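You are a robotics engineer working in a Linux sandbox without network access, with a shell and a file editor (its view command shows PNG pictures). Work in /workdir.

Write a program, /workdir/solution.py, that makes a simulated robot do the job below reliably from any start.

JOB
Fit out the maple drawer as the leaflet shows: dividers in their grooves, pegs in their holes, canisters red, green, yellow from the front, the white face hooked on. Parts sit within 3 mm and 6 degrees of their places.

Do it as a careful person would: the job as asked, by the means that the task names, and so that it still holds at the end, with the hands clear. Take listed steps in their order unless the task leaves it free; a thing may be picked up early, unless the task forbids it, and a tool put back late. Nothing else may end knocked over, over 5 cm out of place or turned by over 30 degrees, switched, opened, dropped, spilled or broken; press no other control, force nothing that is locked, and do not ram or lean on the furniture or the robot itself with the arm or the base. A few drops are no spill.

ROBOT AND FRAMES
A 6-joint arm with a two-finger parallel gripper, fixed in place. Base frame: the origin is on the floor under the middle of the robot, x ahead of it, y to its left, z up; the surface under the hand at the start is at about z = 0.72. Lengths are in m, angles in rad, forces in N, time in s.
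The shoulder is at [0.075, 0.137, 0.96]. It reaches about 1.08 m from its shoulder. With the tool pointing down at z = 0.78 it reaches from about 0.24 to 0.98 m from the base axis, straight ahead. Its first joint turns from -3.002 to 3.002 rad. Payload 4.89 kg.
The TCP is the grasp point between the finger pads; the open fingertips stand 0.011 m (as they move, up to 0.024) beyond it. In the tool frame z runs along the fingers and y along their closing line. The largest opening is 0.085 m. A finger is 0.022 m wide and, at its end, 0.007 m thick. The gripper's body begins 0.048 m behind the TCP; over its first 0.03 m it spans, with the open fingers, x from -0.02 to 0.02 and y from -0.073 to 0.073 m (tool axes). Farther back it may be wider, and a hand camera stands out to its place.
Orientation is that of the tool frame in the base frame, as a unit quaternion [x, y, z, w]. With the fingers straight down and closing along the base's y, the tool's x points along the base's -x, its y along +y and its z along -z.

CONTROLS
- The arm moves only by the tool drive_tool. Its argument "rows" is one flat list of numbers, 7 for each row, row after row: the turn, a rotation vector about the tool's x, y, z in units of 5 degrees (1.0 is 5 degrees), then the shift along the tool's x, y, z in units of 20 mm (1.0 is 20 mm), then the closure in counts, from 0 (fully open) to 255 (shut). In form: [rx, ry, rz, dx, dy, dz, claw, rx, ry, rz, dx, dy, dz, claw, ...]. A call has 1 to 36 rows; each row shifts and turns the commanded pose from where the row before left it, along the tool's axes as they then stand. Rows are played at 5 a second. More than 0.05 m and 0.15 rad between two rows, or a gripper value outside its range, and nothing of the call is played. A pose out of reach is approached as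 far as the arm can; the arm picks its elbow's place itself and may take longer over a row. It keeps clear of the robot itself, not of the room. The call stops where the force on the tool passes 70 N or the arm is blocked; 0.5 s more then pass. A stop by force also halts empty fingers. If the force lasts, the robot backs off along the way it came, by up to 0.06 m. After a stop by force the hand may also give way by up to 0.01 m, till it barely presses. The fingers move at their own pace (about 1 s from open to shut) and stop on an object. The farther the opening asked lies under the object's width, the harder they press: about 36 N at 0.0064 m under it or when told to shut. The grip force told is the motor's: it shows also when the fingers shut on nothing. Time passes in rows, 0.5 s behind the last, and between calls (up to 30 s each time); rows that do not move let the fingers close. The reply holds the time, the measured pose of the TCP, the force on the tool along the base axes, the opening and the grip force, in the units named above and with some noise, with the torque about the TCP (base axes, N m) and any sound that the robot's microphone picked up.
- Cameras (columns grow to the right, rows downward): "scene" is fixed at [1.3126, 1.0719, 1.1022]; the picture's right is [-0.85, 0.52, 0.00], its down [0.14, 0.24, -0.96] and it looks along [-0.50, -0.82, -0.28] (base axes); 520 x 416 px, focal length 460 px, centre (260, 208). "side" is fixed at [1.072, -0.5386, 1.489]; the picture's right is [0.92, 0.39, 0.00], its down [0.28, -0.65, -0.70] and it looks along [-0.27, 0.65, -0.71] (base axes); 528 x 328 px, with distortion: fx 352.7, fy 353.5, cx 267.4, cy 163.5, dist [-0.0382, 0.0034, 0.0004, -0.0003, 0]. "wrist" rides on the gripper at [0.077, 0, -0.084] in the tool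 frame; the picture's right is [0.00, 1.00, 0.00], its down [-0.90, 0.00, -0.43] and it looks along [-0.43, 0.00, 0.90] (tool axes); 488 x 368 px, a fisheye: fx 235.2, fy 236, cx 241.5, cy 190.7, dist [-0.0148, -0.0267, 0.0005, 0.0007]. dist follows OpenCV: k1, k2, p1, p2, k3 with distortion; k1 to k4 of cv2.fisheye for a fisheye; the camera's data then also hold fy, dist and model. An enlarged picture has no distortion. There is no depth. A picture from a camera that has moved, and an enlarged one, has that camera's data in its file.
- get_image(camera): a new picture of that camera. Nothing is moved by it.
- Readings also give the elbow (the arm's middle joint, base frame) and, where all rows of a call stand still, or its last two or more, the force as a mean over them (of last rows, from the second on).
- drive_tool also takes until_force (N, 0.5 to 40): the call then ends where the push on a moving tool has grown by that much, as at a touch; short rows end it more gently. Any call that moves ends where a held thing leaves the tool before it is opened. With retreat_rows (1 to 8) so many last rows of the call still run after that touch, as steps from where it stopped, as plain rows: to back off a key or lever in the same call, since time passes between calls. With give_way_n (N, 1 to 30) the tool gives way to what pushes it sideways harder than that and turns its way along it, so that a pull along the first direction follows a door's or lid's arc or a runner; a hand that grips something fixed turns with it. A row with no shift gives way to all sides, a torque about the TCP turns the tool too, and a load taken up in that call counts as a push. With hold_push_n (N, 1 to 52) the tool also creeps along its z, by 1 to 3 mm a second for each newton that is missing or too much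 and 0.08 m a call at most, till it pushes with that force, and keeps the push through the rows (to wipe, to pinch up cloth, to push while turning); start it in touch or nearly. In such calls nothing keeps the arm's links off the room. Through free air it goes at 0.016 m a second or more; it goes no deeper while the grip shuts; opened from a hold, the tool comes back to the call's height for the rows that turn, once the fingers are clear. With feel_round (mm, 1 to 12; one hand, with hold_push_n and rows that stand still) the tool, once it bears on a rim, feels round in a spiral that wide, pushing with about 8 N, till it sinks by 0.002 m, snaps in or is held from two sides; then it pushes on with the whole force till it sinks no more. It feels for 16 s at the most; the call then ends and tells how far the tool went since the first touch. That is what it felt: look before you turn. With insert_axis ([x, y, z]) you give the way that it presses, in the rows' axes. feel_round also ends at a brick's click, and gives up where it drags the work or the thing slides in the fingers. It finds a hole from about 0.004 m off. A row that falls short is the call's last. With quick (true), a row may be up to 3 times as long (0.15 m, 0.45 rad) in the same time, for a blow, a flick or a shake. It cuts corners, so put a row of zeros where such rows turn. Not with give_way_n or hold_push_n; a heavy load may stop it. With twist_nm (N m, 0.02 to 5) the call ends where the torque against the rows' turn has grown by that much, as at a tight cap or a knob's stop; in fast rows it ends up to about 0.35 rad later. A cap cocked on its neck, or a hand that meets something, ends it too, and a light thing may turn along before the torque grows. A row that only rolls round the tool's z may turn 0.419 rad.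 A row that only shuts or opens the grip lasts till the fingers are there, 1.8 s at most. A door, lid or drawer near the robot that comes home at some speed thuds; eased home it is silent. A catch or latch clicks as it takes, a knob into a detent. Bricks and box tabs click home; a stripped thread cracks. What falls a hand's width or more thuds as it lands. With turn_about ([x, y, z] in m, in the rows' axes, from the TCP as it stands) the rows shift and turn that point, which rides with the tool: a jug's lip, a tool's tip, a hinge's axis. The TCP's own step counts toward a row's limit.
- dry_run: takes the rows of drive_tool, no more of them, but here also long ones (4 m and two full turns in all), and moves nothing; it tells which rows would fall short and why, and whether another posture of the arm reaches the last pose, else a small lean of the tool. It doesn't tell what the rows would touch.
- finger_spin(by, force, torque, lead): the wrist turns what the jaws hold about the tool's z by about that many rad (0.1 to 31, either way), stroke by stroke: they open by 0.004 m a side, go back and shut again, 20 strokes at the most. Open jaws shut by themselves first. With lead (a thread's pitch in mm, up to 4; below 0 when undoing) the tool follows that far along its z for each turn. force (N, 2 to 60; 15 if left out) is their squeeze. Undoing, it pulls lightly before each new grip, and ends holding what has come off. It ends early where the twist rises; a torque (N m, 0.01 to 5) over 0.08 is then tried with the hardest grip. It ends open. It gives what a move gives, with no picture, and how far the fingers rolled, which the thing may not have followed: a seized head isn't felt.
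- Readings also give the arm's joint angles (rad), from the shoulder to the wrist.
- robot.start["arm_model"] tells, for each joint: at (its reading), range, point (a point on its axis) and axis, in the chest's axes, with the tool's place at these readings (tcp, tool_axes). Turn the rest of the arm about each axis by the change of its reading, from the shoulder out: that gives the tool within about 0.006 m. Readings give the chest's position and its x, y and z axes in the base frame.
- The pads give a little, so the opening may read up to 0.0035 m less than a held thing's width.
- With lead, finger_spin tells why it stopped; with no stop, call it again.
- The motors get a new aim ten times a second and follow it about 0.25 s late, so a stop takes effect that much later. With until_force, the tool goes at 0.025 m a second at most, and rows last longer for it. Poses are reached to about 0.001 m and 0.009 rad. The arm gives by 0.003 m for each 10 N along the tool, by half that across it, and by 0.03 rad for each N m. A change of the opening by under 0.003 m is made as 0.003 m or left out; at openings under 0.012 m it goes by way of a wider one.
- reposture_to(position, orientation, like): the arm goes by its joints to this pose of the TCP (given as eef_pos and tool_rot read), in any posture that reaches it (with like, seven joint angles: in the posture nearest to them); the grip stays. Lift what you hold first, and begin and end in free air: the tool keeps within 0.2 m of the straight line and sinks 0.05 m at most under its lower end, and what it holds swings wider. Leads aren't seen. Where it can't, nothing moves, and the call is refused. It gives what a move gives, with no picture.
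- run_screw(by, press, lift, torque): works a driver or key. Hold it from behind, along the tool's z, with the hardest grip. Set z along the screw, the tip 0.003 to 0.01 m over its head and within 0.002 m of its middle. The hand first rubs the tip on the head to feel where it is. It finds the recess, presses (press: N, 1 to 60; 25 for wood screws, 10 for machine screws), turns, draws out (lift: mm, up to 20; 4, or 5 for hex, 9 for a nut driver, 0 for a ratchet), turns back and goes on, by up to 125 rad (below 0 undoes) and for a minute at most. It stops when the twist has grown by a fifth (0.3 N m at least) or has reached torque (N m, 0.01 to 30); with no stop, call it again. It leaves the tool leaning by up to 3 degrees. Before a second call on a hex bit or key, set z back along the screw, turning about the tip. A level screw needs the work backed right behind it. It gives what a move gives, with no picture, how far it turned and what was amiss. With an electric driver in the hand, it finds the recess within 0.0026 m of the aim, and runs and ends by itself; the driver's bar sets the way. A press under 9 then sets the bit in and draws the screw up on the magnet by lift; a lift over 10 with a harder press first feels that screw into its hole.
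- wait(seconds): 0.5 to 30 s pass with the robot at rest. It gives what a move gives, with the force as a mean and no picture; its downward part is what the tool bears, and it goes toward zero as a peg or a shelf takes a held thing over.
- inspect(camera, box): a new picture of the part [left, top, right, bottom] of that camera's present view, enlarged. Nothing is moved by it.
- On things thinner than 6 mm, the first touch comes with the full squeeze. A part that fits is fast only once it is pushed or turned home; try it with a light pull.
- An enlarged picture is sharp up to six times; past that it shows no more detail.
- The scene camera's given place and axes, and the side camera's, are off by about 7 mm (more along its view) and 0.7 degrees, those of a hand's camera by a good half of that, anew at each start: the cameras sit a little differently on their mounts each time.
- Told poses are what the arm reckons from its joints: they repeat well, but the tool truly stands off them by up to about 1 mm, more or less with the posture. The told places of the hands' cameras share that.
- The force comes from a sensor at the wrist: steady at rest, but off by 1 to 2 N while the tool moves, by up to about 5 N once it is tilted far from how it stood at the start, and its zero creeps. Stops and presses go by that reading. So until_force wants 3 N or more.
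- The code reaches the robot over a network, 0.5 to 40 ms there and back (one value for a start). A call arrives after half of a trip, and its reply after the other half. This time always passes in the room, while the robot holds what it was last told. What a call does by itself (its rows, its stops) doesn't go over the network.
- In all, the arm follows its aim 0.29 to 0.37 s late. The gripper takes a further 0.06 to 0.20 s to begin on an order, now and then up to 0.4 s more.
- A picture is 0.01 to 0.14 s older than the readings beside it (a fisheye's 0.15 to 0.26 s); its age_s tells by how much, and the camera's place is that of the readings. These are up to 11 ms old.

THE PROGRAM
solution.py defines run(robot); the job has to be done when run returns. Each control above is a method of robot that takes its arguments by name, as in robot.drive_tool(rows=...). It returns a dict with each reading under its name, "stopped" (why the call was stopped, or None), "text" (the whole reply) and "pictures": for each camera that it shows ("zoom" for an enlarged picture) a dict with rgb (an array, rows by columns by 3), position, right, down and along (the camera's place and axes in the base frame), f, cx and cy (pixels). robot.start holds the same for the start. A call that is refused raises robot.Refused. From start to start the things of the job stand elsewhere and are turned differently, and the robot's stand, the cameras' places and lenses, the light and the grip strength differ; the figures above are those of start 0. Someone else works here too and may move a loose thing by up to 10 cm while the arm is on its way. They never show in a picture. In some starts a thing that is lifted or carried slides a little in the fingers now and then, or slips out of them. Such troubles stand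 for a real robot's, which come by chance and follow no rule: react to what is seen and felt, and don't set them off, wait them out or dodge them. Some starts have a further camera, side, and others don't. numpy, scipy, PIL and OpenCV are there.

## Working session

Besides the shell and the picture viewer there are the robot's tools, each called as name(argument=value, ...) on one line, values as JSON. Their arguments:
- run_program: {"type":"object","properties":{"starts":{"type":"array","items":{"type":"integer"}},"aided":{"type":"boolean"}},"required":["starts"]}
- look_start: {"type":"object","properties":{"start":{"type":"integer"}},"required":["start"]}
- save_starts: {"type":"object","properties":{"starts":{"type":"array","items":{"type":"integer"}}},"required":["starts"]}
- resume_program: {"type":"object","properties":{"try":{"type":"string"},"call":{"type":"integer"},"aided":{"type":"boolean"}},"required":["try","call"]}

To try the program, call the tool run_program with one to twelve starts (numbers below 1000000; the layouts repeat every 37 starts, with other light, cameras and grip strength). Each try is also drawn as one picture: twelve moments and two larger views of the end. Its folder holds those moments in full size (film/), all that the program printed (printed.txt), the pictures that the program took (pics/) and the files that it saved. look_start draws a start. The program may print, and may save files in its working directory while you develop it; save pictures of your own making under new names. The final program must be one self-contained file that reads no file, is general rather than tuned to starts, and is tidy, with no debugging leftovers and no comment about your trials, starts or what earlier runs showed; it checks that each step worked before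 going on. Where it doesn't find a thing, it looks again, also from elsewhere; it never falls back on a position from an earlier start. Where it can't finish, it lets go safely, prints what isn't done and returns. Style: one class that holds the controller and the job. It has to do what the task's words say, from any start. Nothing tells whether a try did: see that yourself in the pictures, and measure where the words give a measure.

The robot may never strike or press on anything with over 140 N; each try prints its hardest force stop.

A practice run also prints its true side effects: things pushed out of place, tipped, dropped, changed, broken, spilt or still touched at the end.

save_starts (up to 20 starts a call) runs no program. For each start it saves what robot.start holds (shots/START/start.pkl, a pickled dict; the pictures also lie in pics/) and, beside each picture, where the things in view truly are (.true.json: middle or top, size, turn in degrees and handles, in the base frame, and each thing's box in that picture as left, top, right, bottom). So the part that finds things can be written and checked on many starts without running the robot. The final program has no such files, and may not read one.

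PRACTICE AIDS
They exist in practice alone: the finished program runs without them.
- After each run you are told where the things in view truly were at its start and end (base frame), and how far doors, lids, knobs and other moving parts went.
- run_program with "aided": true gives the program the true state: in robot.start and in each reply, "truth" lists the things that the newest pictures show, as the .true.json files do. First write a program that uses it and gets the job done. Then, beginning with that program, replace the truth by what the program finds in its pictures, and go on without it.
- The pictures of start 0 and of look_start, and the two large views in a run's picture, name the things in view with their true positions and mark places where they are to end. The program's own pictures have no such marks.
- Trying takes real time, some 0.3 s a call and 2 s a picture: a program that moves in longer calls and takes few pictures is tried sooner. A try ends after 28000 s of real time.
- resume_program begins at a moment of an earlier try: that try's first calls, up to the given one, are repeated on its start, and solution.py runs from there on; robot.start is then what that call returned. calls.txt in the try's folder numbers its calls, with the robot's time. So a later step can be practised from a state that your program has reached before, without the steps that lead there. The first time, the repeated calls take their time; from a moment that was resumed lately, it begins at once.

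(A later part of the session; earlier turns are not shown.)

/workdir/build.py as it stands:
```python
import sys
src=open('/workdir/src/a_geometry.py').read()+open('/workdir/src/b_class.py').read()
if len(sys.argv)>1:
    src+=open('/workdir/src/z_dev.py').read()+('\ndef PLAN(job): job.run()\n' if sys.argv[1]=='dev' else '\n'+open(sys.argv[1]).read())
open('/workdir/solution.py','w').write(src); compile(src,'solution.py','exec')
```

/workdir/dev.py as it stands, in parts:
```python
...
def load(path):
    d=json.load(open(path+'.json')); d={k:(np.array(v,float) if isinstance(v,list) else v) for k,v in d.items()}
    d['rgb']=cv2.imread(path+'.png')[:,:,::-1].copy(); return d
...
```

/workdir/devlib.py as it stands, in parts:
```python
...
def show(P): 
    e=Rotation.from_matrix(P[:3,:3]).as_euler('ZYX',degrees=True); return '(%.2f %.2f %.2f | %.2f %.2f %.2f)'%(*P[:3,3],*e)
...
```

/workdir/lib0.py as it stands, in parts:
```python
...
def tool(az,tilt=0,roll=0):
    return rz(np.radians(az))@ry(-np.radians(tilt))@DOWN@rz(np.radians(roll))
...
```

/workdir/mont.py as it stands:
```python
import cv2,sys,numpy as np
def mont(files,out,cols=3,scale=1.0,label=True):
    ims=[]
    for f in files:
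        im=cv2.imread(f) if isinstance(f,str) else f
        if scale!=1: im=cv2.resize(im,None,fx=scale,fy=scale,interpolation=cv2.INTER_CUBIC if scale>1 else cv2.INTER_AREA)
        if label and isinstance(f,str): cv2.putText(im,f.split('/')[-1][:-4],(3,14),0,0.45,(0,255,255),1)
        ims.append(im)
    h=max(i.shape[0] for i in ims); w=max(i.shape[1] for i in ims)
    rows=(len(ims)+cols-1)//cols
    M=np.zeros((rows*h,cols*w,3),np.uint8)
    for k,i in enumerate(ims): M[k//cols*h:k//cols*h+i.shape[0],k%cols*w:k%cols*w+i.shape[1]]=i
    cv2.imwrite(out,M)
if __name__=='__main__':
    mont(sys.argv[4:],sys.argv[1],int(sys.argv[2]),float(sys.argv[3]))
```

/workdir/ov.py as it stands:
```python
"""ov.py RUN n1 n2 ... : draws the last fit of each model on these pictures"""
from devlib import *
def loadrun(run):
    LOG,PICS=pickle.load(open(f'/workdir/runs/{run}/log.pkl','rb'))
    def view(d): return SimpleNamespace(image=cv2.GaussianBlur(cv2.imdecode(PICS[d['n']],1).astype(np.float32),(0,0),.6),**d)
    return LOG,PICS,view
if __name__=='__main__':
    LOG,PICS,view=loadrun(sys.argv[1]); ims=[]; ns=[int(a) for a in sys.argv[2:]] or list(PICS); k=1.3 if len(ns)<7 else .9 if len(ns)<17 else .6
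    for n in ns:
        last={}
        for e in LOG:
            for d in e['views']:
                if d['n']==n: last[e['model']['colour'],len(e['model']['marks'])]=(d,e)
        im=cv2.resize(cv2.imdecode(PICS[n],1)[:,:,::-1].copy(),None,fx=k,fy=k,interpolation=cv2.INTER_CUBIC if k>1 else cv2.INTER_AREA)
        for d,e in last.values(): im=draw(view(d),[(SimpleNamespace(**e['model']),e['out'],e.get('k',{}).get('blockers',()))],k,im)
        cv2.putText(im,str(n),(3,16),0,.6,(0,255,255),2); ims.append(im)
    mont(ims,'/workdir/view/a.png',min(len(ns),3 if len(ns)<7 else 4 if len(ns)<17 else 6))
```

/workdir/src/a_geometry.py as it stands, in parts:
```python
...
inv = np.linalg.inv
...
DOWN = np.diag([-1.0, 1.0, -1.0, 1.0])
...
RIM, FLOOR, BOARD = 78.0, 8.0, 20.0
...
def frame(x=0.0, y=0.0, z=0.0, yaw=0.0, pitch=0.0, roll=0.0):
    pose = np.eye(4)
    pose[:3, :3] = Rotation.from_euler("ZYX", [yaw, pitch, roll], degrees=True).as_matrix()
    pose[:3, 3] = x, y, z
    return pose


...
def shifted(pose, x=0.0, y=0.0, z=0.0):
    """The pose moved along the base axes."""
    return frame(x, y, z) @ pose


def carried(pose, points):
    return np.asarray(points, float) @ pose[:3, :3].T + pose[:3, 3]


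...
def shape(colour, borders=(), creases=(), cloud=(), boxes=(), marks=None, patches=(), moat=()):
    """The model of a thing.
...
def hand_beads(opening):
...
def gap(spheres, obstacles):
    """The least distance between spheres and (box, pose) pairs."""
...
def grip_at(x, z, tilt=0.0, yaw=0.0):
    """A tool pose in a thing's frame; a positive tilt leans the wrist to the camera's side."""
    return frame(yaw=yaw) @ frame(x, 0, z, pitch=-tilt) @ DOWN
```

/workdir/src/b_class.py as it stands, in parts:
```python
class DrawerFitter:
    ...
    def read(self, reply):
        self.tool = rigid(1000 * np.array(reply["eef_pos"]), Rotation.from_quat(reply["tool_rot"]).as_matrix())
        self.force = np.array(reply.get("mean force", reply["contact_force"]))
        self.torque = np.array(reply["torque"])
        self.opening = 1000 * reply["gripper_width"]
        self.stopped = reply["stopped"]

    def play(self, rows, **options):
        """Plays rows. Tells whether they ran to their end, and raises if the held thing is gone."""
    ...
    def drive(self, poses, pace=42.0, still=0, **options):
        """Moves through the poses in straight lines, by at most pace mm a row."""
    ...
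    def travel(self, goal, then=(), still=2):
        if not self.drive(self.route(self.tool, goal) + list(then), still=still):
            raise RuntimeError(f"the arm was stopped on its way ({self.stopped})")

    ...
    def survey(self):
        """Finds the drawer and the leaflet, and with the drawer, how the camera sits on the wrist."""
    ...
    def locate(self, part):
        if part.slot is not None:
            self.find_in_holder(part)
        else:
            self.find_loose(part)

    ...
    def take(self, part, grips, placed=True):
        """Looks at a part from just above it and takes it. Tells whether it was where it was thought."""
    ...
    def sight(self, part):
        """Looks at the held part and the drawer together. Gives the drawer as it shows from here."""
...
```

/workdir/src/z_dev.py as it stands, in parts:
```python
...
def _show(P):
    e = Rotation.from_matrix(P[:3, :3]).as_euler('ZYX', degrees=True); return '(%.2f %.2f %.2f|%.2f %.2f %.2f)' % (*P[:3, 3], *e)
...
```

View /workdir/runs/010_start18/film.png

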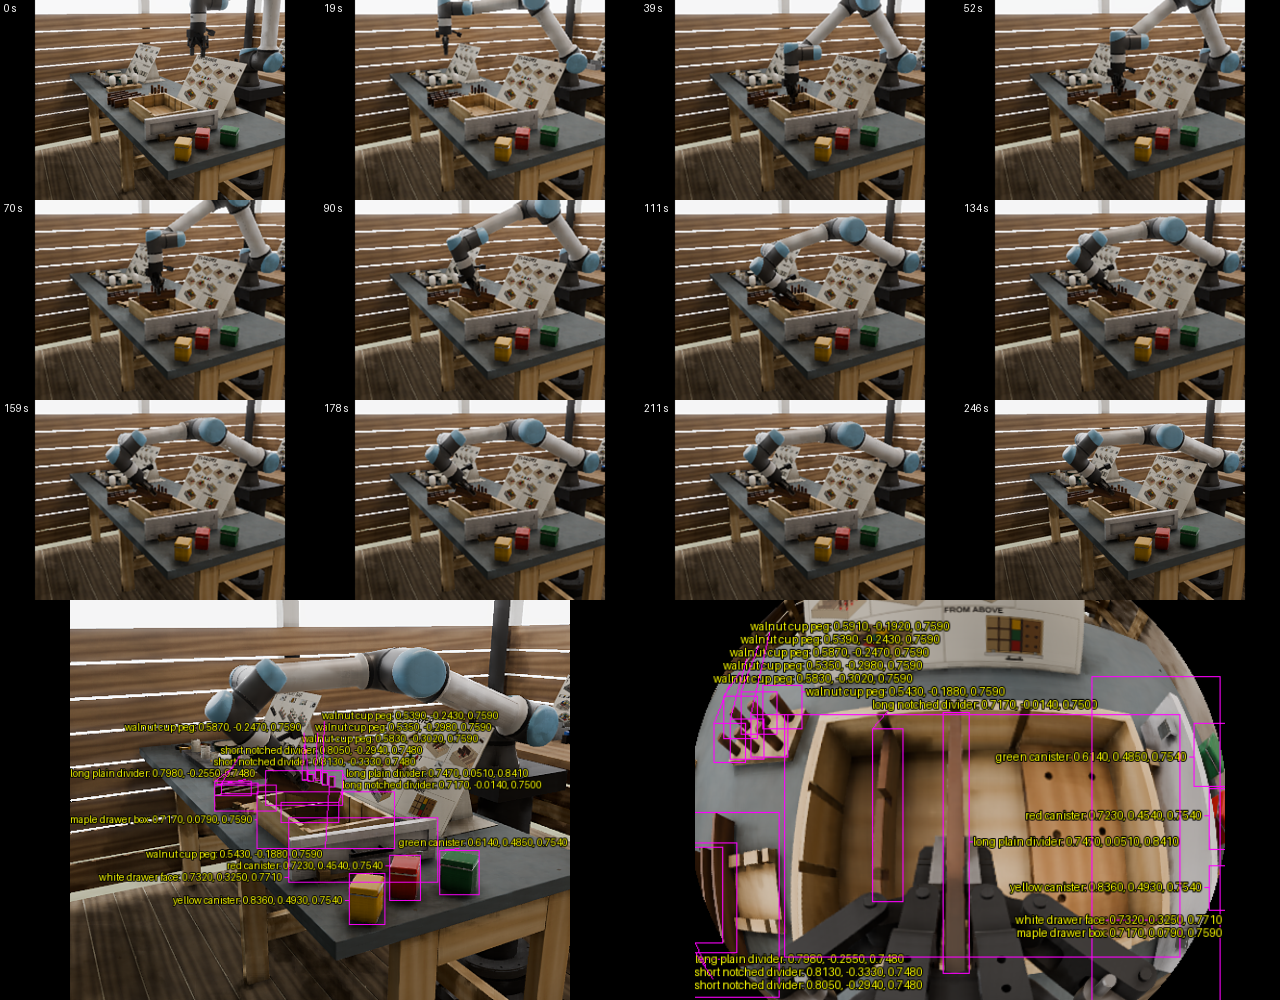

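```bash
cd /workdir && python3 ov.py 010_start18 15 21 23 30 36 43 && python3 - <<'E'
from ov import *
LOG,PICS,view=loadrun('010_start18')
seen=set()
for e in LOG:
    for d in e['views']:
        if d['n'] not in seen and d['n']<70: seen.add(d['n']); print(d['n'],show(d['tool']@DOWN),d['focal'])
E
```

```text
3 (641.11 150.27 1259.49 | 0.06 12.08 0.01) 420.4
5 (641.10 150.27 1259.49 | 0.06 12.08 0.01) 165.7
4 (641.10 150.27 1259.49 | 0.06 12.08 0.01) 706.1
7 (717.11 116.12 954.77 | 79.88 6.15 -0.04) 289.6
9 (773.78 80.20 927.57 | 0.18 13.94 0.28) 285.1
11 (719.96 39.91 954.92 | -79.99 5.85 -0.31) 289.7
13 (759.47 -271.31 1017.85 | -21.34 -0.10 0.13) 315.4
15 (789.00 -214.99 820.18 | 11.57 0.03 -0.00) 320.4
21 (715.51 -12.85 850.61 | -0.03 0.01 0.06) 347.2
23 (716.82 -13.49 866.55 | -0.49 0.88 0.03) 408.1
30 (780.74 -176.14 820.50 | 11.34 -0.14 -0.13) 323.2
36 (714.17 52.59 851.35 | -0.01 -0.17 -0.01) 346.6
38 (715.42 53.12 856.39 | -0.01 -1.30 0.02) 354.9
43 (714.89 53.11 856.39 | -0.03 -1.08 0.37) 354.5
45 (716.76 53.48 856.20 | -0.04 1.52 -0.12) 362.8
50 (717.07 52.65 857.29 | -0.04 1.38 0.07) 362.8
52 (718.08 53.81 856.08 | -0.08 4.32 0.27) 370.4
57 (718.00 53.39 855.50 | -0.05 4.87 0.09) 370.4
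59 (719.36 53.67 853.89 | 0.42 17.49 0.00) 438.7
61 (724.45 52.95 851.52 | -0.01 23.36 -0.04) 425.1
67 (724.61 53.88 851.18 | 0.32 23.43 -0.09) 425.1
69 (725.20 52.47 850.55 | 0.16 37.19 0.57) 528.0
```

View /workdir/view/a.png

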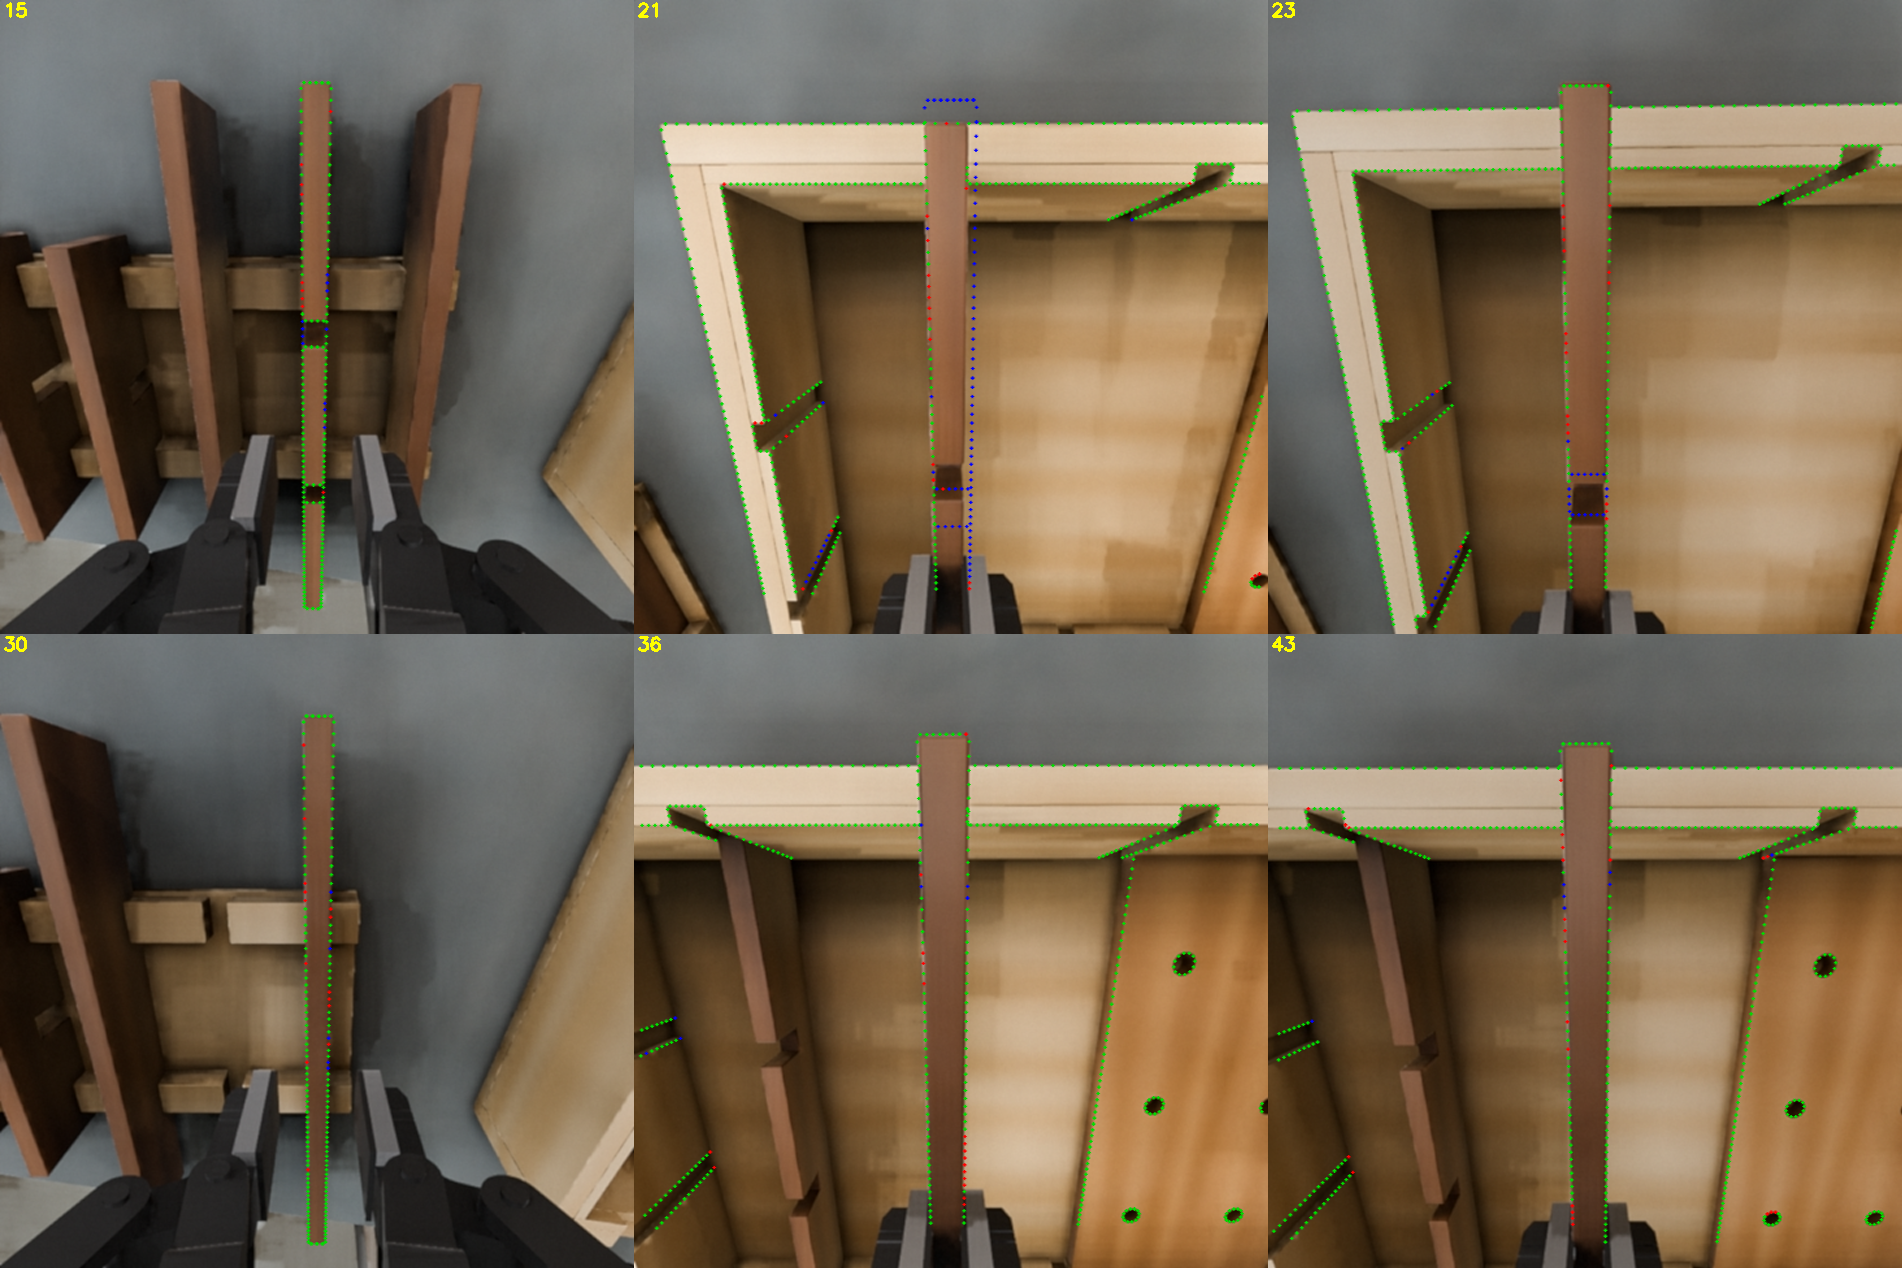

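```bash
cd /workdir && python3 - <<'E'
import pickle,numpy as np
for i in range(0,37,2):
    s=pickle.load(open(f'shots/{i}/start.pkl','rb'))
    p=s['pictures']['scene']; print(i,np.round(p['position'],2),np.round(p['along'],2),round(p['f']),p['rgb'].shape[:2],'side' in s['pictures'])
E
cat > plan2.py <<'E'
def tr(job,name):
    for t in job.robot.truth or []:
        if name in t['name']: print('   TRUTH',t['name'],{k:v for k,v in t.items() if k not in('name','box')})
def PLAN(job):
    global VERBOSE
    VERBOSE=False
    job.survey()
    p=job.dividers[1]
    job.locate(p)
    job.grips=lambda part:[(0,grip_at(0,45-8),24)]
    job.take(p,job.grips)
    job.sight(p); tr(job,'long plain')
    job.grasp=grip_at(0,37)
    D=job.drawer
    goal=D@frame(0,-156,RIM+25)@job.grasp
    job.travel(goal,still=0)
    def err(g): print('      err',_show(inv(g@DOWN)@job.tool@DOWN))
    err(goal)
    for _ in range(5): job.read(job.robot.wait(seconds=.5)); err(goal)
    g=job.tool
    for d in ((3,0,0),(0,-1,0),(0,.4,0),(0,30,0),(-3,-29.4,0)):
        g=shifted(g,*d); ch=inv(job.tool)@shifted(job.tool,*d); job.play([[0,0,0,*ch[:3,3]/20,job.claw]]); err(g)
        for _ in range(3): job.read(job.robot.wait(seconds=.5)); err(g)
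    job.sight(p); tr(job,'long plain'); job.grasp=grip_at(0,37)
    # level on the side wall, pitched by 3 degrees
    job.drive([D@frame(0,-156,RIM+20,pitch=3)@job.grasp],still=3)
    job.drive([D@frame(0,-156,RIM-5,pitch=3)@job.grasp],pace=3,until_force=4)
    for _ in range(8):
        job.drive([shifted(job.tool,z=-1.5)],still=3); print('      ',_show(job.tool@DOWN))
        if job.force[2]>14: break
    job.sight(p); tr(job,'long plain'); job.grasp=grip_at(0,37)
    job.drive([shifted(job.tool,z=15)],still=3)
    job.drive([D@frame(0,-156,RIM+12,pitch=0)@job.grasp],still=3)
    for _ in range(3):
        job.play([[0]*6+[job.claw]]*8,hold_push_n=12); print('      ',_show(job.tool@DOWN))
    job.read(job.robot.wait(seconds=.5)); print('      ',_show(job.tool@DOWN))
    job.sight(p); tr(job,'long plain'); job.grasp=grip_at(0,37)
    g=shifted(job.tool,z=15); job.drive([g],still=3); err(g)
    job.read(job.robot.wait(seconds=1)); err(g)
    # push the drawer sideways with the divider
    job.drive([D@frame(0,-140,RIM+12)@job.grasp, D@frame(0,-156,RIM+12,yaw=0)@job.grasp],still=3)
    job.drive([D@frame(0,-172,RIM+12)@job.grasp, D@frame(0,-172,RIM-12)@job.grasp,D@frame(0,-167,RIM-12)@job.grasp],pace=10,still=3)
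    for _ in range(8):
        job.play([[0,0,0,0,.05,0,job.claw]]+[[0]*6+[job.claw]]*3)
    job.sight(p); tr(job,'maple drawer')
E
python3 build.py plan2.py
```

```text
0 [1.31 1.07 1.1 ] [-0.5  -0.82 -0.28] 460 (416, 520) True
2 [ 1.42 -0.96  1.39] [-0.48  0.76 -0.44] 572 (416, 520) True
4 [ 0.97 -0.65  1.31] [-0.23  0.81 -0.54] 502 (416, 520) True
6 [1.31 0.87 1.16] [-0.52 -0.78 -0.34] 474 (416, 520) True
8 [1.22 0.99 1.24] [-0.47 -0.76 -0.45] 451 (416, 520) True
10 [ 1.43 -0.57  1.2 ] [-0.65  0.64 -0.41] 546 (416, 520) True
12 [1.38 0.77 1.3 ] [-0.61 -0.65 -0.45] 446 (416, 520) True
14 [1.44 0.88 1.06] [-0.64 -0.74 -0.23] 425 (416, 520) True
16 [1.18 1.03 1.18] [-0.41 -0.82 -0.4 ] 440 (416, 520) True
18 [1.31 1.25 1.21] [-0.43 -0.86 -0.28] 572 (416, 520) True
20 [1.23 1.05 1.1 ] [-0.44 -0.85 -0.28] 490 (416, 520) True
22 [1.46 0.91 1.09] [-0.65 -0.72 -0.24] 418 (416, 520) True
24 [ 1.4  -0.57  1.28] [-0.65  0.6  -0.47] 517 (416, 520) True
26 [ 1.2  -0.97  1.41] [-0.39  0.8  -0.45] 572 (416, 520) True
28 [1.36 1.34 1.24] [-0.45 -0.84 -0.3 ] 572 (416, 520) True
30 [ 1.46 -0.81  1.31] [-0.6   0.72 -0.36] 572 (416, 520) True
32 [1.16 1.07 1.15] [-0.43 -0.83 -0.36] 491 (416, 520) True
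34 [1.46 0.79 1.26] [-0.57 -0.68 -0.46] 466 (416, 520) True
36 [ 1.34 -0.44  1.3 ] [-0.59  0.62 -0.51] 522 (416, 520) True
```

run_program(starts=[18], aided=true)

```text
start 18: the program ran to its end; ended at 19 s after 13 calls; force stops 0; side effects: none; picture: runs/011_start18/film.png
truly, at the start (base frame, m): long notched divider middle [0.79, -0.215, 0.748], turned 101.0 degrees; long plain divider middle [0.782, -0.176, 0.748], turned 101.0 degrees; long plain divider middle [0.798, -0.255, 0.748], turned 101.0 degrees; short notched divider middle [0.813, -0.333, 0.748], turned 101.0 degrees; short notched divider middle [0.805, -0.294, 0.748], turned 101.0 degrees; walnut cup peg middle [0.583, -0.302, 0.759], turned 86.0 degrees; walnut cup peg middle [0.535, -0.298, 0.759], turned 86.0 degrees; walnut cup peg middle [0.587, -0.247, 0.759], turned 86.0 degrees; walnut cup peg middle [0.539, -0.243, 0.759], turned 86.0 degrees; walnut cup peg middle [0.591, -0.192, 0.759], turned 86.0 degrees; walnut cup peg middle [0.543, -0.188, 0.759], turned 86.0 degrees; red canister middle [0.723, 0.454, 0.754], turned 137.0 degrees; green canister middle [0.614, 0.485, 0.754], turned -146.0 degrees; yellow canister middle [0.836, 0.493, 0.754], turned 136.0 degrees; white drawer face middle [0.732, 0.325, 0.771], turned 174.0 degrees; leaflet middle [0.374, 0.037, 0.853], turned 91.0 degrees
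truly, at the end (base frame, m): long notched divider middle [0.79, -0.215, 0.748], turned 101.0 degrees; long plain divider middle [0.782, -0.176, 0.748], turned 101.0 degrees; long plain divider middle [0.798, -0.255, 0.748], turned 101.0 degrees; short notched divider middle [0.813, -0.333, 0.748], turned 101.0 degrees; short notched divider middle [0.805, -0.294, 0.748], turned 101.0 degrees; walnut cup peg middle [0.583, -0.302, 0.759], turned 86.0 degrees; walnut cup peg middle [0.535, -0.298, 0.759], turned 86.0 degrees; walnut cup peg middle [0.587, -0.247, 0.759], turned 86.0 degrees; walnut cup peg middle [0.539, -0.243, 0.759], turned 86.0 degrees; walnut cup peg middle [0.591, -0.192, 0.759], turned 86.0 degrees; walnut cup peg middle [0.543, -0.188, 0.759], turned 86.0 degrees; red canister middle [0.723, 0.454, 0.754], turned 137.0 degrees; green canister middle [0.614, 0.485, 0.754], turned -146.0 degrees; yellow canister middle [0.836, 0.493, 0.754], turned 136.0 degrees; white drawer face middle [0.732, 0.325, 0.771], turned 174.0 degrees; divider rack middle [0.798, -0.255, 0.73], turned 101.0 degrees
> survey t0
  #1 t1.4 4r [ 541.8  141.1 1179.8] F [0.0, -0.4, -0.5] T [0.07, 0.0, 0.0] w85.1 
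  #2 t3.3 6r [ 640.4  149.9 1260.2] F [-0.48, -0.37, 0.8] T [0.07, 0.0, 0.0] w85.1 
  #6 t8.7 13r [719.7 117.1 955. ] F [0.64, -0.05, -0.5] T [-0.01, 0.03, 0.01] w85.1 
  #8 t12.0 13r [772.6  79.8 927.7] F [-0.38, -0.41, -0.03] T [0.03, -0.09, 0.01] w85.1 
  #10 t15.3 13r [720.1  40.6 955.3] F [0.23, 0.14, -0.57] T [0.02, 0.07, 0.01] w85.1 
  drawer (714.72 79.36 720.11|0.09 0.00 0.02) lens (0.50 -0.32 -0.87|0.03 -0.01 -0.18) leaflet (372.34 32.01 720.28|1.19 0.00 0.00) mount (76.93 -0.61 -84.18|89.94 0.00 -25.45)
> locate first plain divider t15
  #12 t18.9 10r [ 758.8 -271.2 1018.6] F [0.13, -0.7, 0.04] T [0.07, 0.01, 0.0] w85.1 
> take first plain divider t19
Traceback (most recent call last):
  File "solution.py", line 1158, in run
    PLAN(job)
    ~~~~^^^^^
  File "solution.py", line 1174, in PLAN
    job.take(p,job.grips)
    ~~~~~~~~^^^^^^^^^^^^^
  File "solution.py", line 1142, in g
    print('>', name, *[x.name for x in a if hasattr(x, 'name')], 't%.0f' % self.robot.t); r = f(self, *a, **k)
                                                                                              ~^^^^^^^^^^^^^^^
  File "solution.py", line 918, in take
    raise RuntimeError(f"there is no room to grip the {part.name}")
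RuntimeError: there is no room to grip the first plain divider






























END t19 real 33 done ---------------
```

```bash
cd /workdir && python3 - <<'E'
from devlib import *
h=hand_beads(24)
for depth in (20,24,28,32):
    tool=frame(0,0,6)@grip_at(0,45+24-depth)
    b=np.c_[carried(tool,h[:,:3]),h[:,3]]
    print(depth,gap(b,[(((-100,36,6),(100,44,51)),frame())]),gap(b,[(((-52, -96, 0), (52, 96, 20)),frame())]))
E
grep -n "rack" runs/00[678]*/printed.txt | head -3; python3 -c "
import json;print([t for t in json.load(open('shots/18/pics/000_wrist.true.json')) if 'rack' in t['name'] or 'plain' in t['name']])"; ls shots/18/pics
```

```text
20 11.0 10.421052631578945
24 10.850546716176368 6.421052631578945
28 7.210068203412298 2.4210526315789487
32 3.6858478966178723 -1.5789473684210513
000_scene.json
000_scene.png
000_scene.true.json
000_side.json
000_side.png
000_side.true.json
000_wrist.json
000_wrist.png
000_wrist.true.jsonTraceback (most recent call last):
  File "<string>", line 2, in <module>
    import json;print([t for t in json.load(open('shots/18/pics/000_wrist.true.json')) if 'rack' in t['name'] or 'plain' in t['name']])
                                                                                                    ~^^^^^^^^
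TypeError: string indices must be integers, not 'str'
```

```bash
cd /workdir && sed -i 's/45-8/41/; s/grip_at(0,37)/grip_at(0,41)/g' plan2.py && python3 - <<'E'
import json
d=json.load(open('/workdir/shots/18/pics/000_wrist.true.json')); print(type(d), list(d)[:5]); print(str(d)[:600])
E
python3 - <<'E'
import pickle
s=pickle.load(open('/workdir/shots/18/start.pkl','rb')); print(s.keys())
E
sed -i "s/    for t in job.robot.truth or \[\]:/    print('   TRUTH',[t for t in (job.robot.truth or []) if name in str(t)])\n    for t in []:/" plan2.py; python3 build.py plan2.py
```

```text
<class 'dict'> ['time_s', 'things']
{'time_s': 0.0, 'things': [{'name': 'long notched divider', 'centre': [0.79, -0.215, 0.748], 'size': [0.008, 0.207, 0.045], 'yaw': 101.0, 'tilt': 0, 'foot_top_z': [0.726, 0.771], 'box': [69, 204, 114, 278]}, {'name': 'long plain divider', 'centre': [0.782, -0.176, 0.748], 'size': [0.008, 0.207, 0.045], 'yaw': 101.0, 'tilt': 0, 'foot_top_z': [0.726, 0.771], 'box': [80, 201, 121, 272]}, {'name': 'long plain divider', 'centre': [0.798, -0.255, 0.748], 'size': [0.008, 0.207, 0.045], 'yaw': 101.0, 'tilt': 0, 'foot_top_z': [0.726, 0.771], 'box': [60, 205, 105, 283]}, {'name': 'short notched divider'
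dict_keys(['stopped', 'text', 'time', 'eef_pos', 'tool_rot', 'contact_force', 'torque', 'gripper_width', 'grip_force', 'joint angles', 'elbow', 'chest position', 'chest axes', 'pictures', 'arm_model'])
```

run_program(starts=[18], aided=true)

```text
start 18: the program ran to its end; ended at 97 s after 78 calls; force stops 0; side effects: td long1 is still touched; picture: runs/012_start18/film.png
truly, at the start (base frame, m): long notched divider middle [0.79, -0.215, 0.748], turned 101.0 degrees; long plain divider middle [0.782, -0.176, 0.748], turned 101.0 degrees; long plain divider middle [0.798, -0.255, 0.748], turned 101.0 degrees; short notched divider middle [0.813, -0.333, 0.748], turned 101.0 degrees; short notched divider middle [0.805, -0.294, 0.748], turned 101.0 degrees; walnut cup peg middle [0.583, -0.302, 0.759], turned 86.0 degrees; walnut cup peg middle [0.535, -0.298, 0.759], turned 86.0 degrees; walnut cup peg middle [0.587, -0.247, 0.759], turned 86.0 degrees; walnut cup peg middle [0.539, -0.243, 0.759], turned 86.0 degrees; walnut cup peg middle [0.591, -0.192, 0.759], turned 86.0 degrees; walnut cup peg middle [0.543, -0.188, 0.759], turned 86.0 degrees; red canister middle [0.723, 0.454, 0.754], turned 137.0 degrees; green canister middle [0.614, 0.485, 0.754], turned -146.0 degrees; yellow canister middle [0.836, 0.493, 0.754], turned 136.0 degrees; white drawer face middle [0.732, 0.325, 0.771], turned 174.0 degrees; leaflet middle [0.374, 0.037, 0.853], turned 91.0 degrees
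truly, at the end (base frame, m): long notched divider middle [0.79, -0.216, 0.748], turned 101.0 degrees; long plain divider middle [0.715, -0.081, 0.81], turned 90.0 degrees; long plain divider middle [0.798, -0.255, 0.748], turned 101.0 degrees; short notched divider middle [0.813, -0.334, 0.748], turned 101.0 degrees; short notched divider middle [0.805, -0.295, 0.748], turned 101.0 degrees; walnut cup peg middle [0.583, -0.302, 0.759], turned 86.0 degrees; walnut cup peg middle [0.535, -0.298, 0.759], turned 86.0 degrees; walnut cup peg middle [0.587, -0.247, 0.759], turned 86.0 degrees; walnut cup peg middle [0.539, -0.243, 0.759], turned 86.0 degrees; walnut cup peg middle [0.591, -0.192, 0.759], turned 86.0 degrees; walnut cup peg middle [0.543, -0.188, 0.759], turned 86.0 degrees; red canister middle [0.723, 0.454, 0.754], turned 137.0 degrees; green canister middle [0.614, 0.485, 0.754], turned -146.0 degrees; yellow canister middle [0.836, 0.493, 0.754], turned 136.0 degrees; white drawer face middle [0.732, 0.325, 0.771], turned 174.0 degrees; maple drawer box middle [0.715, 0.085, 0.759], turned 90.0 degrees
 
  #61 t73.1 8r hold_push_n=12 [715.3 -76.9 838. ] F [0.83, -0.06, 6.52] T [0.03, 0.38, 0.01] w8.0 
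       (715.30 -76.90 838.00|0.34 0.46 -0.23)
  #62 t75.4 8r hold_push_n=12 [715.3 -76.9 838. ] F [-1.06, 0.34, 11.31] T [0.04, 0.44, 0.0] w8.0 
       (715.30 -76.90 838.00|0.34 0.23 -0.23)
  #63 t77.6 8r hold_push_n=12 [715.3 -76.9 837.9] F [-0.69, -0.08, 11.43] T [0.02, 0.28, 0.03] w8.0 
       (715.30 -76.90 837.90|0.23 -0.11 -0.23)
  #64 t78.6 wait seconds=0.5 [715.3 -76.9 837.9] F [-1.04, -0.12, 12.1] T [0.03, -0.26, 0.08] w8.0 
       (715.30 -76.90 837.90|0.23 -0.23 -0.23)
> sight first plain divider t79
  grasp (0.23 0.49 41.02|-0.25 0.00 -0.00) drawer d (-0.09 -0.29 -0.00|-0.00 -0.00 0.00)
   TRUTH [{'name': 'long plain divider', 'centre': [0.716, -0.077, 0.82], 'size': [0.008, 0.207, 0.045], 'yaw': 90.0, 'tilt': 0, 'foot_top_z': [0.798, 0.843]}, {'name': 'long plain divider', 'centre': [0.798, -0.255, 0.748], 'size': [0.008, 0.207, 0.045], 'yaw': 101.0, 'tilt': 0, 'foot_top_z': [0.726, 0.771]}]
  #66 t80.1 4r [714.5 -76.4 846.8] F [-0.12, -0.11, -0.69] T [0.04, 0.0, 0.0] w8.0 
      err (-0.88 0.93 -5.83|-0.08 -0.06 -0.01)
  #67 t81.6 wait seconds=1 [714.5 -76.4 846.9] F [0.02, -0.2, -0.75] T [0.05, 0.01, -0.01] w8.0 
      err (-0.88 0.93 -5.73|-0.08 -0.06 -0.01)
  #68 t83.2 5r [715.1 -77.6 851. ] F [-0.14, -0.18, -0.5] T [0.0, 0.0, 0.0] w8.0 
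  #69 t85.7 9r [714.9 -87.6 827. ] F [0.11, -0.04, -0.68] T [0.02, 0.02, 0.0] w8.0 
  #70 t87.1 4r [714.6 -86.3 826.7] F [-0.1, -0.33, -0.77] T [0.0, 0.01, -0.05] w8.0 
  #71 t88.5 4r [715.  -85.8 826.6] F [-0.45, -1.83, -0.47] T [-0.05, 0.0, -0.14] w8.0 
  #72 t89.9 4r [714.4 -85.7 827.2] F [0.65, -3.91, -1.52] T [-0.14, 0.01, -0.12] w8.0 
  #73 t91.3 4r [715.2 -84.9 827.3] F [0.28, -5.06, -0.23] T [-0.13, 0.05, -0.09] w8.0 
  #74 t92.7 4r [715.1 -83.9 827.6] F [0.32, -4.71, -0.31] T [-0.1, 0.01, -0.08] w8.0 
  #75 t94.2 4r [715.1 -83.4 827.7] F [0.0, -4.68, -0.52] T [-0.12, 0.01, -0.08] w8.0 
  #76 t95.6 4r [714.9 -81.4 827.9] F [-0.06, -4.67, -0.01] T [-0.16, -0.07, -0.07] w8.0 
  #77 t97.0 4r [715.  -80.9 827.5] F [-0.68, -5.31, 1.2] T [-0.12, -0.07, -0.01] w8.0 
> sight first plain divider t97
  grasp (0.70 0.44 40.04|-0.20 1.51 -0.00) drawer d (-0.03 -0.18 -0.00|0.01 -0.00 0.00)
   TRUTH [{'name': 'maple drawer box', 'centre': [0.715, 0.085, 0.759], 'size': [0.324, 0.224, 0.078], 'yaw': 90.0, 'tilt': 0, 'foot_top_z': [0.72, 0.798]}]






























END t97 real 168 done ---------------
```

```bash
cd /workdir && cut -c1-420 runs/012_start18/printed.txt | grep -v '^$' | sed -n 8,140p
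```

```text
> locate first plain divider t15
  #12 t18.6 10r [ 757.3 -270.9 1018.3] F [0.12, -0.62, 0.07] T [0.02, 0.01, 0.0] w85.1 
> take first plain divider t19
  #14 t21.1 8r [ 782.3 -176.1  812.2] F [0.23, 0.16, -0.12] T [-0.05, -0.04, 0.0] w23.7 
  #16 t22.2 2r [ 782.4 -176.5  798.2] F [-0.1, -0.1, -0.1] T [0.01, -0.02, 0.01] w23.7 
  #17 t24.3 7r until_force=5 [ 782.5 -177.8  766.8] F [-0.4, 0.3, 0.3] T [-0.05, -0.05, 0.01] w23.7 
  #18 t25.7 1r [ 782.5 -177.7  766.6] F [-0.48, 0.44, 0.01] T [-0.03, -0.04, 0.03] w8.0 
  #19 t26.9 3r [ 782.2 -177.5  802.1] F [0.0, 0.1, -0.5] T [-0.01, 0.0, -0.01] w8.0 
  grasp (0.04 0.00 40.59|0.00 0.00 0.00)
> sight first plain divider t27
  grasp (-0.27 0.93 40.58|-0.08 -0.00 -0.00) drawer d (0.00 0.00 -0.00|0.00 0.00 0.00)
   TRUTH [{'name': 'long plain divider', 'centre': [0.783, -0.178, 0.784], 'size': [0.008, 0.207, 0.045], 'yaw': 101.0, 'tilt': 0, 'foot_top_z': [0.761, 0.806]}, {'name': 'long plain divider', 'centre': [0.798, -0.255, 0.748], 'size': [0.008, 0.207, 0.045], 'yaw': 101.0, 'tilt': 0, 'foot_top_z': [0.726, 0.771]}]
  #21 t28.4 4r [714.2 -76.4 864.1] F [0.0, 0.1, -0.4] T [0.0, -0.01, 0.0] w8.0 
      err (-0.66 0.27 0.08|0.30 0.32 -0.14)
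  #22 t29.4 wait seconds=0.5 [714.8 -76.6 863.8] F [-0.21, -0.04, -0.2] T [0.02, -0.04, 0.0] w8.0 
      err (-0.06 0.07 -0.22|0.30 0.21 -0.26)
  #23 t30.4 wait seconds=0.5 [714.8 -76.6 863.8] F [-0.29, -0.02, -0.21] T [0.0, -0.05, 0.0] w8.0 
      err (-0.06 0.07 -0.22|0.30 0.21 -0.26)
  #24 t31.5 wait seconds=0.5 [714.8 -76.6 863.8] F [-0.28, -0.04, -0.2] T [0.0, -0.07, -0.01] w8.0 
      err (-0.06 0.07 -0.22|0.30 0.21 -0.26)
  #25 t32.5 wait seconds=0.5 [714.8 -76.6 863.8] F [-0.26, -0.05, -0.19] T [-0.01, -0.05, 0.0] w8.0 
      err (-0.06 0.07 -0.22|0.30 0.21 -0.26)
  #26 t33.5 wait seconds=0.5 [714.8 -76.6 863.8] F [-0.26, -0.04, -0.17] T [0.03, -0.05, 0.0] w8.0 
      err (-0.06 0.07 -0.22|0.30 0.21 -0.26)
  #27 t34.4 1r [717.6 -76.5 863.5] F [-0.5, 0.0, -0.3] T [0.0, -0.08, 0.01] w8.0 
      err (-0.20 0.10 -0.30|-0.00 0.00 -0.00)
  #28 t35.4 wait seconds=0.5 [717.6 -76.5 863.5] F [-0.58, 0.04, -0.24] T [-0.01, -0.1, 0.0] w8.0 
      err (-0.20 0.10 -0.30|-0.00 0.00 -0.00)
  #29 t36.4 wait seconds=0.5 [717.6 -76.5 863.5] F [-0.58, 0.05, -0.21] T [0.0, -0.08, 0.0] w8.0 
      err (-0.20 0.10 -0.30|-0.00 0.00 -0.00)
  #30 t37.4 wait seconds=0.5 [717.5 -76.5 863.5] F [-0.55, 0.05, -0.2] T [0.01, -0.09, 0.01] w8.0 
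      err (-0.30 0.10 -0.30|-0.00 0.00 -0.00)
  #31 t38.2 1r [718.3 -77.2 863.3] F [0.0, -0.1, -0.5] T [0.01, 0.0, 0.0] w8.0 
      err (0.50 0.40 -0.50|-0.00 0.00 -0.00)
  #32 t39.3 wait seconds=0.5 [718.3 -77.2 863.5] F [-0.25, 0.06, -0.34] T [-0.02, 0.0, 0.01] w8.0 
      err (0.50 0.40 -0.30|-0.00 0.00 -0.00)
  #33 t40.3 wait seconds=0.5 [718.3 -77.2 863.4] F [-0.26, 0.06, -0.33] T [-0.02, -0.04, 0.0] w8.0 
      err (0.50 0.40 -0.40|-0.00 0.00 -0.00)
  #34 t41.3 wait seconds=0.5 [718.3 -77.2 863.4] F [-0.25, 0.04, -0.32] T [-0.01, -0.04, 0.0] w8.0 
      err (0.50 0.40 -0.40|-0.00 0.00 -0.00)
  #35 t42.1 1r [718.3 -77.2 863.4] F [-0.2, 0.0, -0.1] T [0.0, -0.02, 0.0] w8.0 
      err (0.50 -0.00 -0.40|-0.00 0.00 -0.00)
  #36 t43.2 wait seconds=0.5 [718.3 -77.2 863.4] F [-0.22, 0.08, -0.35] T [-0.02, -0.03, 0.01] w8.0 
      err (0.50 -0.00 -0.40|-0.00 0.00 -0.00)
  #37 t44.2 wait seconds=0.5 [718.3 -77.2 863.5] F [-0.21, 0.06, -0.34] T [-0.02, -0.03, 0.0] w8.0 
      err (0.50 -0.00 -0.30|-0.00 0.00 -0.00)
  #38 t45.2 wait seconds=0.5 [718.3 -77.2 863.4] F [-0.21, 0.08, -0.35] T [-0.03, -0.03, 0.01] w8.0 
      err (0.50 -0.00 -0.40|-0.00 0.00 -0.00)
  #39 t46.2 1r [717.5 -47.1 863.5] F [-0.3, -0.3, -0.7] T [0.05, -0.03, 0.01] w8.0 
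      err (-0.30 0.10 -0.30|-0.00 0.00 -0.00)
  #40 t47.2 wait seconds=0.5 [717.5 -47.1 863.4] F [-0.28, -0.47, -0.95] T [0.06, -0.03, 0.0] w8.0 
      err (-0.30 0.10 -0.40|-0.00 0.00 -0.00)
  #41 t48.2 wait seconds=0.5 [717.5 -47.2 863.4] F [-0.29, -0.48, -0.96] T [0.07, -0.04, 0.01] w8.0 
      err (-0.30 0.00 -0.40|-0.00 0.00 -0.00)
  #42 t49.3 wait seconds=0.5 [717.5 -47.2 863.5] F [-0.3, -0.5, -0.94] T [0.06, -0.06, 0.0] w8.0 
      err (-0.30 0.00 -0.30|-0.00 0.00 -0.00)
  #43 t50.1 1r [714.9 -76.6 863.3] F [0.1, 0.2, -0.7] T [-0.03, 0.02, 0.0] w8.0 
      err (0.10 0.00 -0.50|0.00 -0.00 0.11)
  #44 t51.1 wait seconds=0.5 [714.9 -76.1 863.1] F [0.09, 0.16, -0.58] T [-0.02, 0.03, 0.0] w8.0 
      err (0.11 0.50 -0.70|-0.00 0.00 -0.00)
  #45 t52.1 wait seconds=0.5 [714.9 -76.2 863.2] F [0.09, 0.17, -0.58] T [-0.01, 0.01, 0.0] w8.0 
      err (0.10 0.40 -0.60|-0.00 0.00 -0.00)
  #46 t53.2 wait seconds=0.5 [714.9 -76.1 863.2] F [0.08, 0.15, -0.61] T [-0.03, 0.0, 0.0] w8.0 
      err (0.11 0.50 -0.60|-0.00 0.00 -0.00)
> sight first plain divider t53
  grasp (1.02 0.85 45.15|-0.04 -0.46 -0.00) drawer d (-0.32 -0.07 -0.00|-0.01 0.00 -0.00)
   TRUTH [{'name': 'long plain divider', 'centre': [0.715, -0.077, 0.845], 'size': [0.008, 0.207, 0.045], 'yaw': 90.0, 'tilt': 0, 'foot_top_z': [0.822, 0.868]}, {'name': 'long plain divider', 'centre': [0.798, -0.255, 0.748], 'size': [0.008, 0.207, 0.045], 'yaw': 101.0, 'tilt': 0, 'foot_top_z': [0.726, 0.771]}]
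  #48 t54.7 4r [716.3 -76.5 859.4] F [-0.09, -0.17, -0.27] T [0.03, -0.02, 0.0] w8.0 
  #49 t56.7 9r until_force=4 [717.3 -77.  844. ] F [0.3, -0.2, -0.4] T [0.03, 0.04, 0.02] w8.0 stopped in row 7: the force on the tool changed by as much as was aske
  #50 t58.1 4r [716.5 -76.5 843.3] F [-0.08, -0.26, 1.23] T [0.03, -0.16, -0.01] w8.0 
       (716.50 -76.50 843.30|-0.23 2.75 -0.01)
  #51 t59.5 4r [716.8 -76.7 842.4] F [-0.66, -0.14, 2.71] T [0.01, -0.3, 0.02] w8.0 
       (716.80 -76.70 842.40|-0.23 2.29 -0.00)
  #52 t60.9 4r [717.4 -76.7 841.3] F [-0.91, -0.06, 3.76] T [0.04, -0.31, 0.02] w8.0 
       (717.40 -76.70 841.30|-0.11 2.06 -0.00)
  #53 t62.3 4r [717.5 -77.  840.1] F [-1.68, -0.05, 4.09] T [0.02, -0.38, 0.02] w8.0 
       (717.50 -77.00 840.10|-0.11 2.06 -0.00)
  #54 t63.8 4r [717.4 -76.5 839.1] F [-0.98, -0.6, 3.82] T [0.05, -0.48, -0.01] w8.0 
       (717.40 -76.50 839.10|-0.23 2.06 -0.00)
  #55 t65.2 4r [717.5 -76.6 838.1] F [-3.78, 0.06, 7.68] T [0.06, -0.3, -0.01] w8.0 
       (717.50 -76.60 838.10|-0.23 2.29 -0.00)
  #56 t66.6 4r [717.6 -76.6 838.1] F [-3.78, 0.32, 9.43] T [0.05, -0.36, 0.02] w8.0 
       (717.60 -76.60 838.10|-0.23 2.41 -0.00)
  #57 t68.0 4r [717.7 -76.6 838.1] F [-1.8, -0.38, 13.22] T [0.04, -0.43, 0.02] w8.0 
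       (717.70 -76.60 838.10|-0.23 2.41 -0.00)
> sight first plain divider t68
  grasp (1.78 0.72 43.54|-0.14 2.19 -0.00) drawer d (-0.34 -0.15 -0.00|0.00 -0.00 -0.00)
   TRUTH [{'name': 'long plain divider', 'centre': [0.717, -0.077, 0.82], 'size': [0.008, 0.207, 0.045], 'yaw': 90.0, 'tilt': 0, 'foot_top_z': [0.798, 0.843]}, {'name': 'long plain divider', 'centre': [0.798, -0.255, 0.748], 'size': [0.008, 0.207, 0.045], 'yaw': 101.0, 'tilt': 0, 'foot_top_z': [0.726, 0.771]}]
  #59 t69.5 4r [717.2 -76.4 846.5] F [0.44, -0.51, -0.57] T [0.09, 0.1, -0.01] w8.0 
  #60 t70.9 4r [715.2 -76.9 851.6] F [0.26, -0.33, -0.7] T [0.06, 0.03, -0.01] w8.0 
  #61 t73.1 8r hold_push_n=12 [715.3 -76.9 838. ] F [0.83, -0.06, 6.52] T [0.03, 0.38, 0.01] w8.0 
       (715.30 -76.90 838.00|0.34 0.46 -0.23)
  #62 t75.4 8r hold_push_n=12 [715.3 -76.9 838. ] F [-1.06, 0.34, 11.31] T [0.04, 0.44, 0.0] w8.0 
       (715.30 -76.90 838.00|0.34 0.23 -0.23)
  #63 t77.6 8r hold_push_n=12 [715.3 -76.9 837.9] F [-0.69, -0.08, 11.43] T [0.02, 0.28, 0.03] w8.0 
       (715.30 -76.90 837.90|0.23 -0.11 -0.23)
  #64 t78.6 wait seconds=0.5 [715.3 -76.9 837.9] F [-1.04, -0.12, 12.1] T [0.03, -0.26, 0.08] w8.0 
       (715.30 -76.90 837.90|0.23 -0.23 -0.23)
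> sight first plain divider t79
  grasp (0.23 0.49 41.02|-0.25 0.00 -0.00) drawer d (-0.09 -0.29 -0.00|-0.00 -0.00 0.00)
   TRUTH [{'name': 'long plain divider', 'centre': [0.716, -0.077, 0.82], 'size': [0.008, 0.207, 0.045], 'yaw': 90.0, 'tilt': 0, 'foot_top_z': [0.798, 0.843]}, {'name': 'long plain divider', 'centre': [0.798, -0.255, 0.748], 'size': [0.008, 0.207, 0.045], 'yaw': 101.0, 'tilt': 0, 'foot_top_z': [0.726, 0.771]}]
  #66 t80.1 4r [714.5 -76.4 846.8] F [-0.12, -0.11, -0.69] T [0.04, 0.0, 0.0] w8.0 
      err (-0.88 0.93 -5.83|-0.08 -0.06 -0.01)
  #67 t81.6 wait seconds=1 [714.5 -76.4 846.9] F [0.02, -0.2, -0.75] T [0.05, 0.01, -0.01] w8.0 
      err (-0.88 0.93 -5.73|-0.08 -0.06 -0.01)
  #68 t83.2 5r [715.1 -77.6 851. ] F [-0.14, -0.18, -0.5] T [0.0, 0.0, 0.0] w8.0 
  #69 t85.7 9r [714.9 -87.6 827. ] F [0.11, -0.04, -0.68] T [0.02, 0.02, 0.0] w8.0 
  #70 t87.1 4r [714.6 -86.3 826.7] F [-0.1, -0.33, -0.77] T [0.0, 0.01, -0.05] w8.0 
  #71 t88.5 4r [715.  -85.8 826.6] F [-0.45, -1.83, -0.47] T [-0.05, 0.0, -0.14] w8.0 
  #72 t89.9 4r [714.4 -85.7 827.2] F [0.65, -3.91, -1.52] T [-0.14, 0.01, -0.12] w8.0 
  #73 t91.3 4r [715.2 -84.9 827.3] F [0.28, -5.06, -0.23] T [-0.13, 0.05, -0.09] w8.0 
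  #74 t92.7 4r [715.1 -83.9 827.6] F [0.32, -4.71, -0.31] T [-0.1, 0.01, -0.08] w8.0 
  #75 t94.2 4r [715.1 -83.4 827.7] F [0.0, -4.68, -0.52] T [-0.12, 0.01, -0.08] w8.0 
  #76 t95.6 4r [714.9 -81.4 827.9] F [-0.06, -4.67, -0.01] T [-0.16, -0.07, -0.07] w8.0 
  #77 t97.0 4r [715.  -80.9 827.5] F [-0.68, -5.31, 1.2] T [-0.12, -0.07, -0.01] w8.0 
> sight first plain divider t97
  grasp (0.70 0.44 40.04|-0.20 1.51 -0.00) drawer d (-0.03 -0.18 -0.00|0.01 -0.00 0.00)
   TRUTH [{'name': 'maple drawer box', 'centre': [0.715, 0.085, 0.759], 'size': [0.324, 0.224, 0.078], 'yaw': 90.0, 'tilt': 0, 'foot_top_z': [0.72, 0.798]}]
END t97 real 168 done ---------------
```

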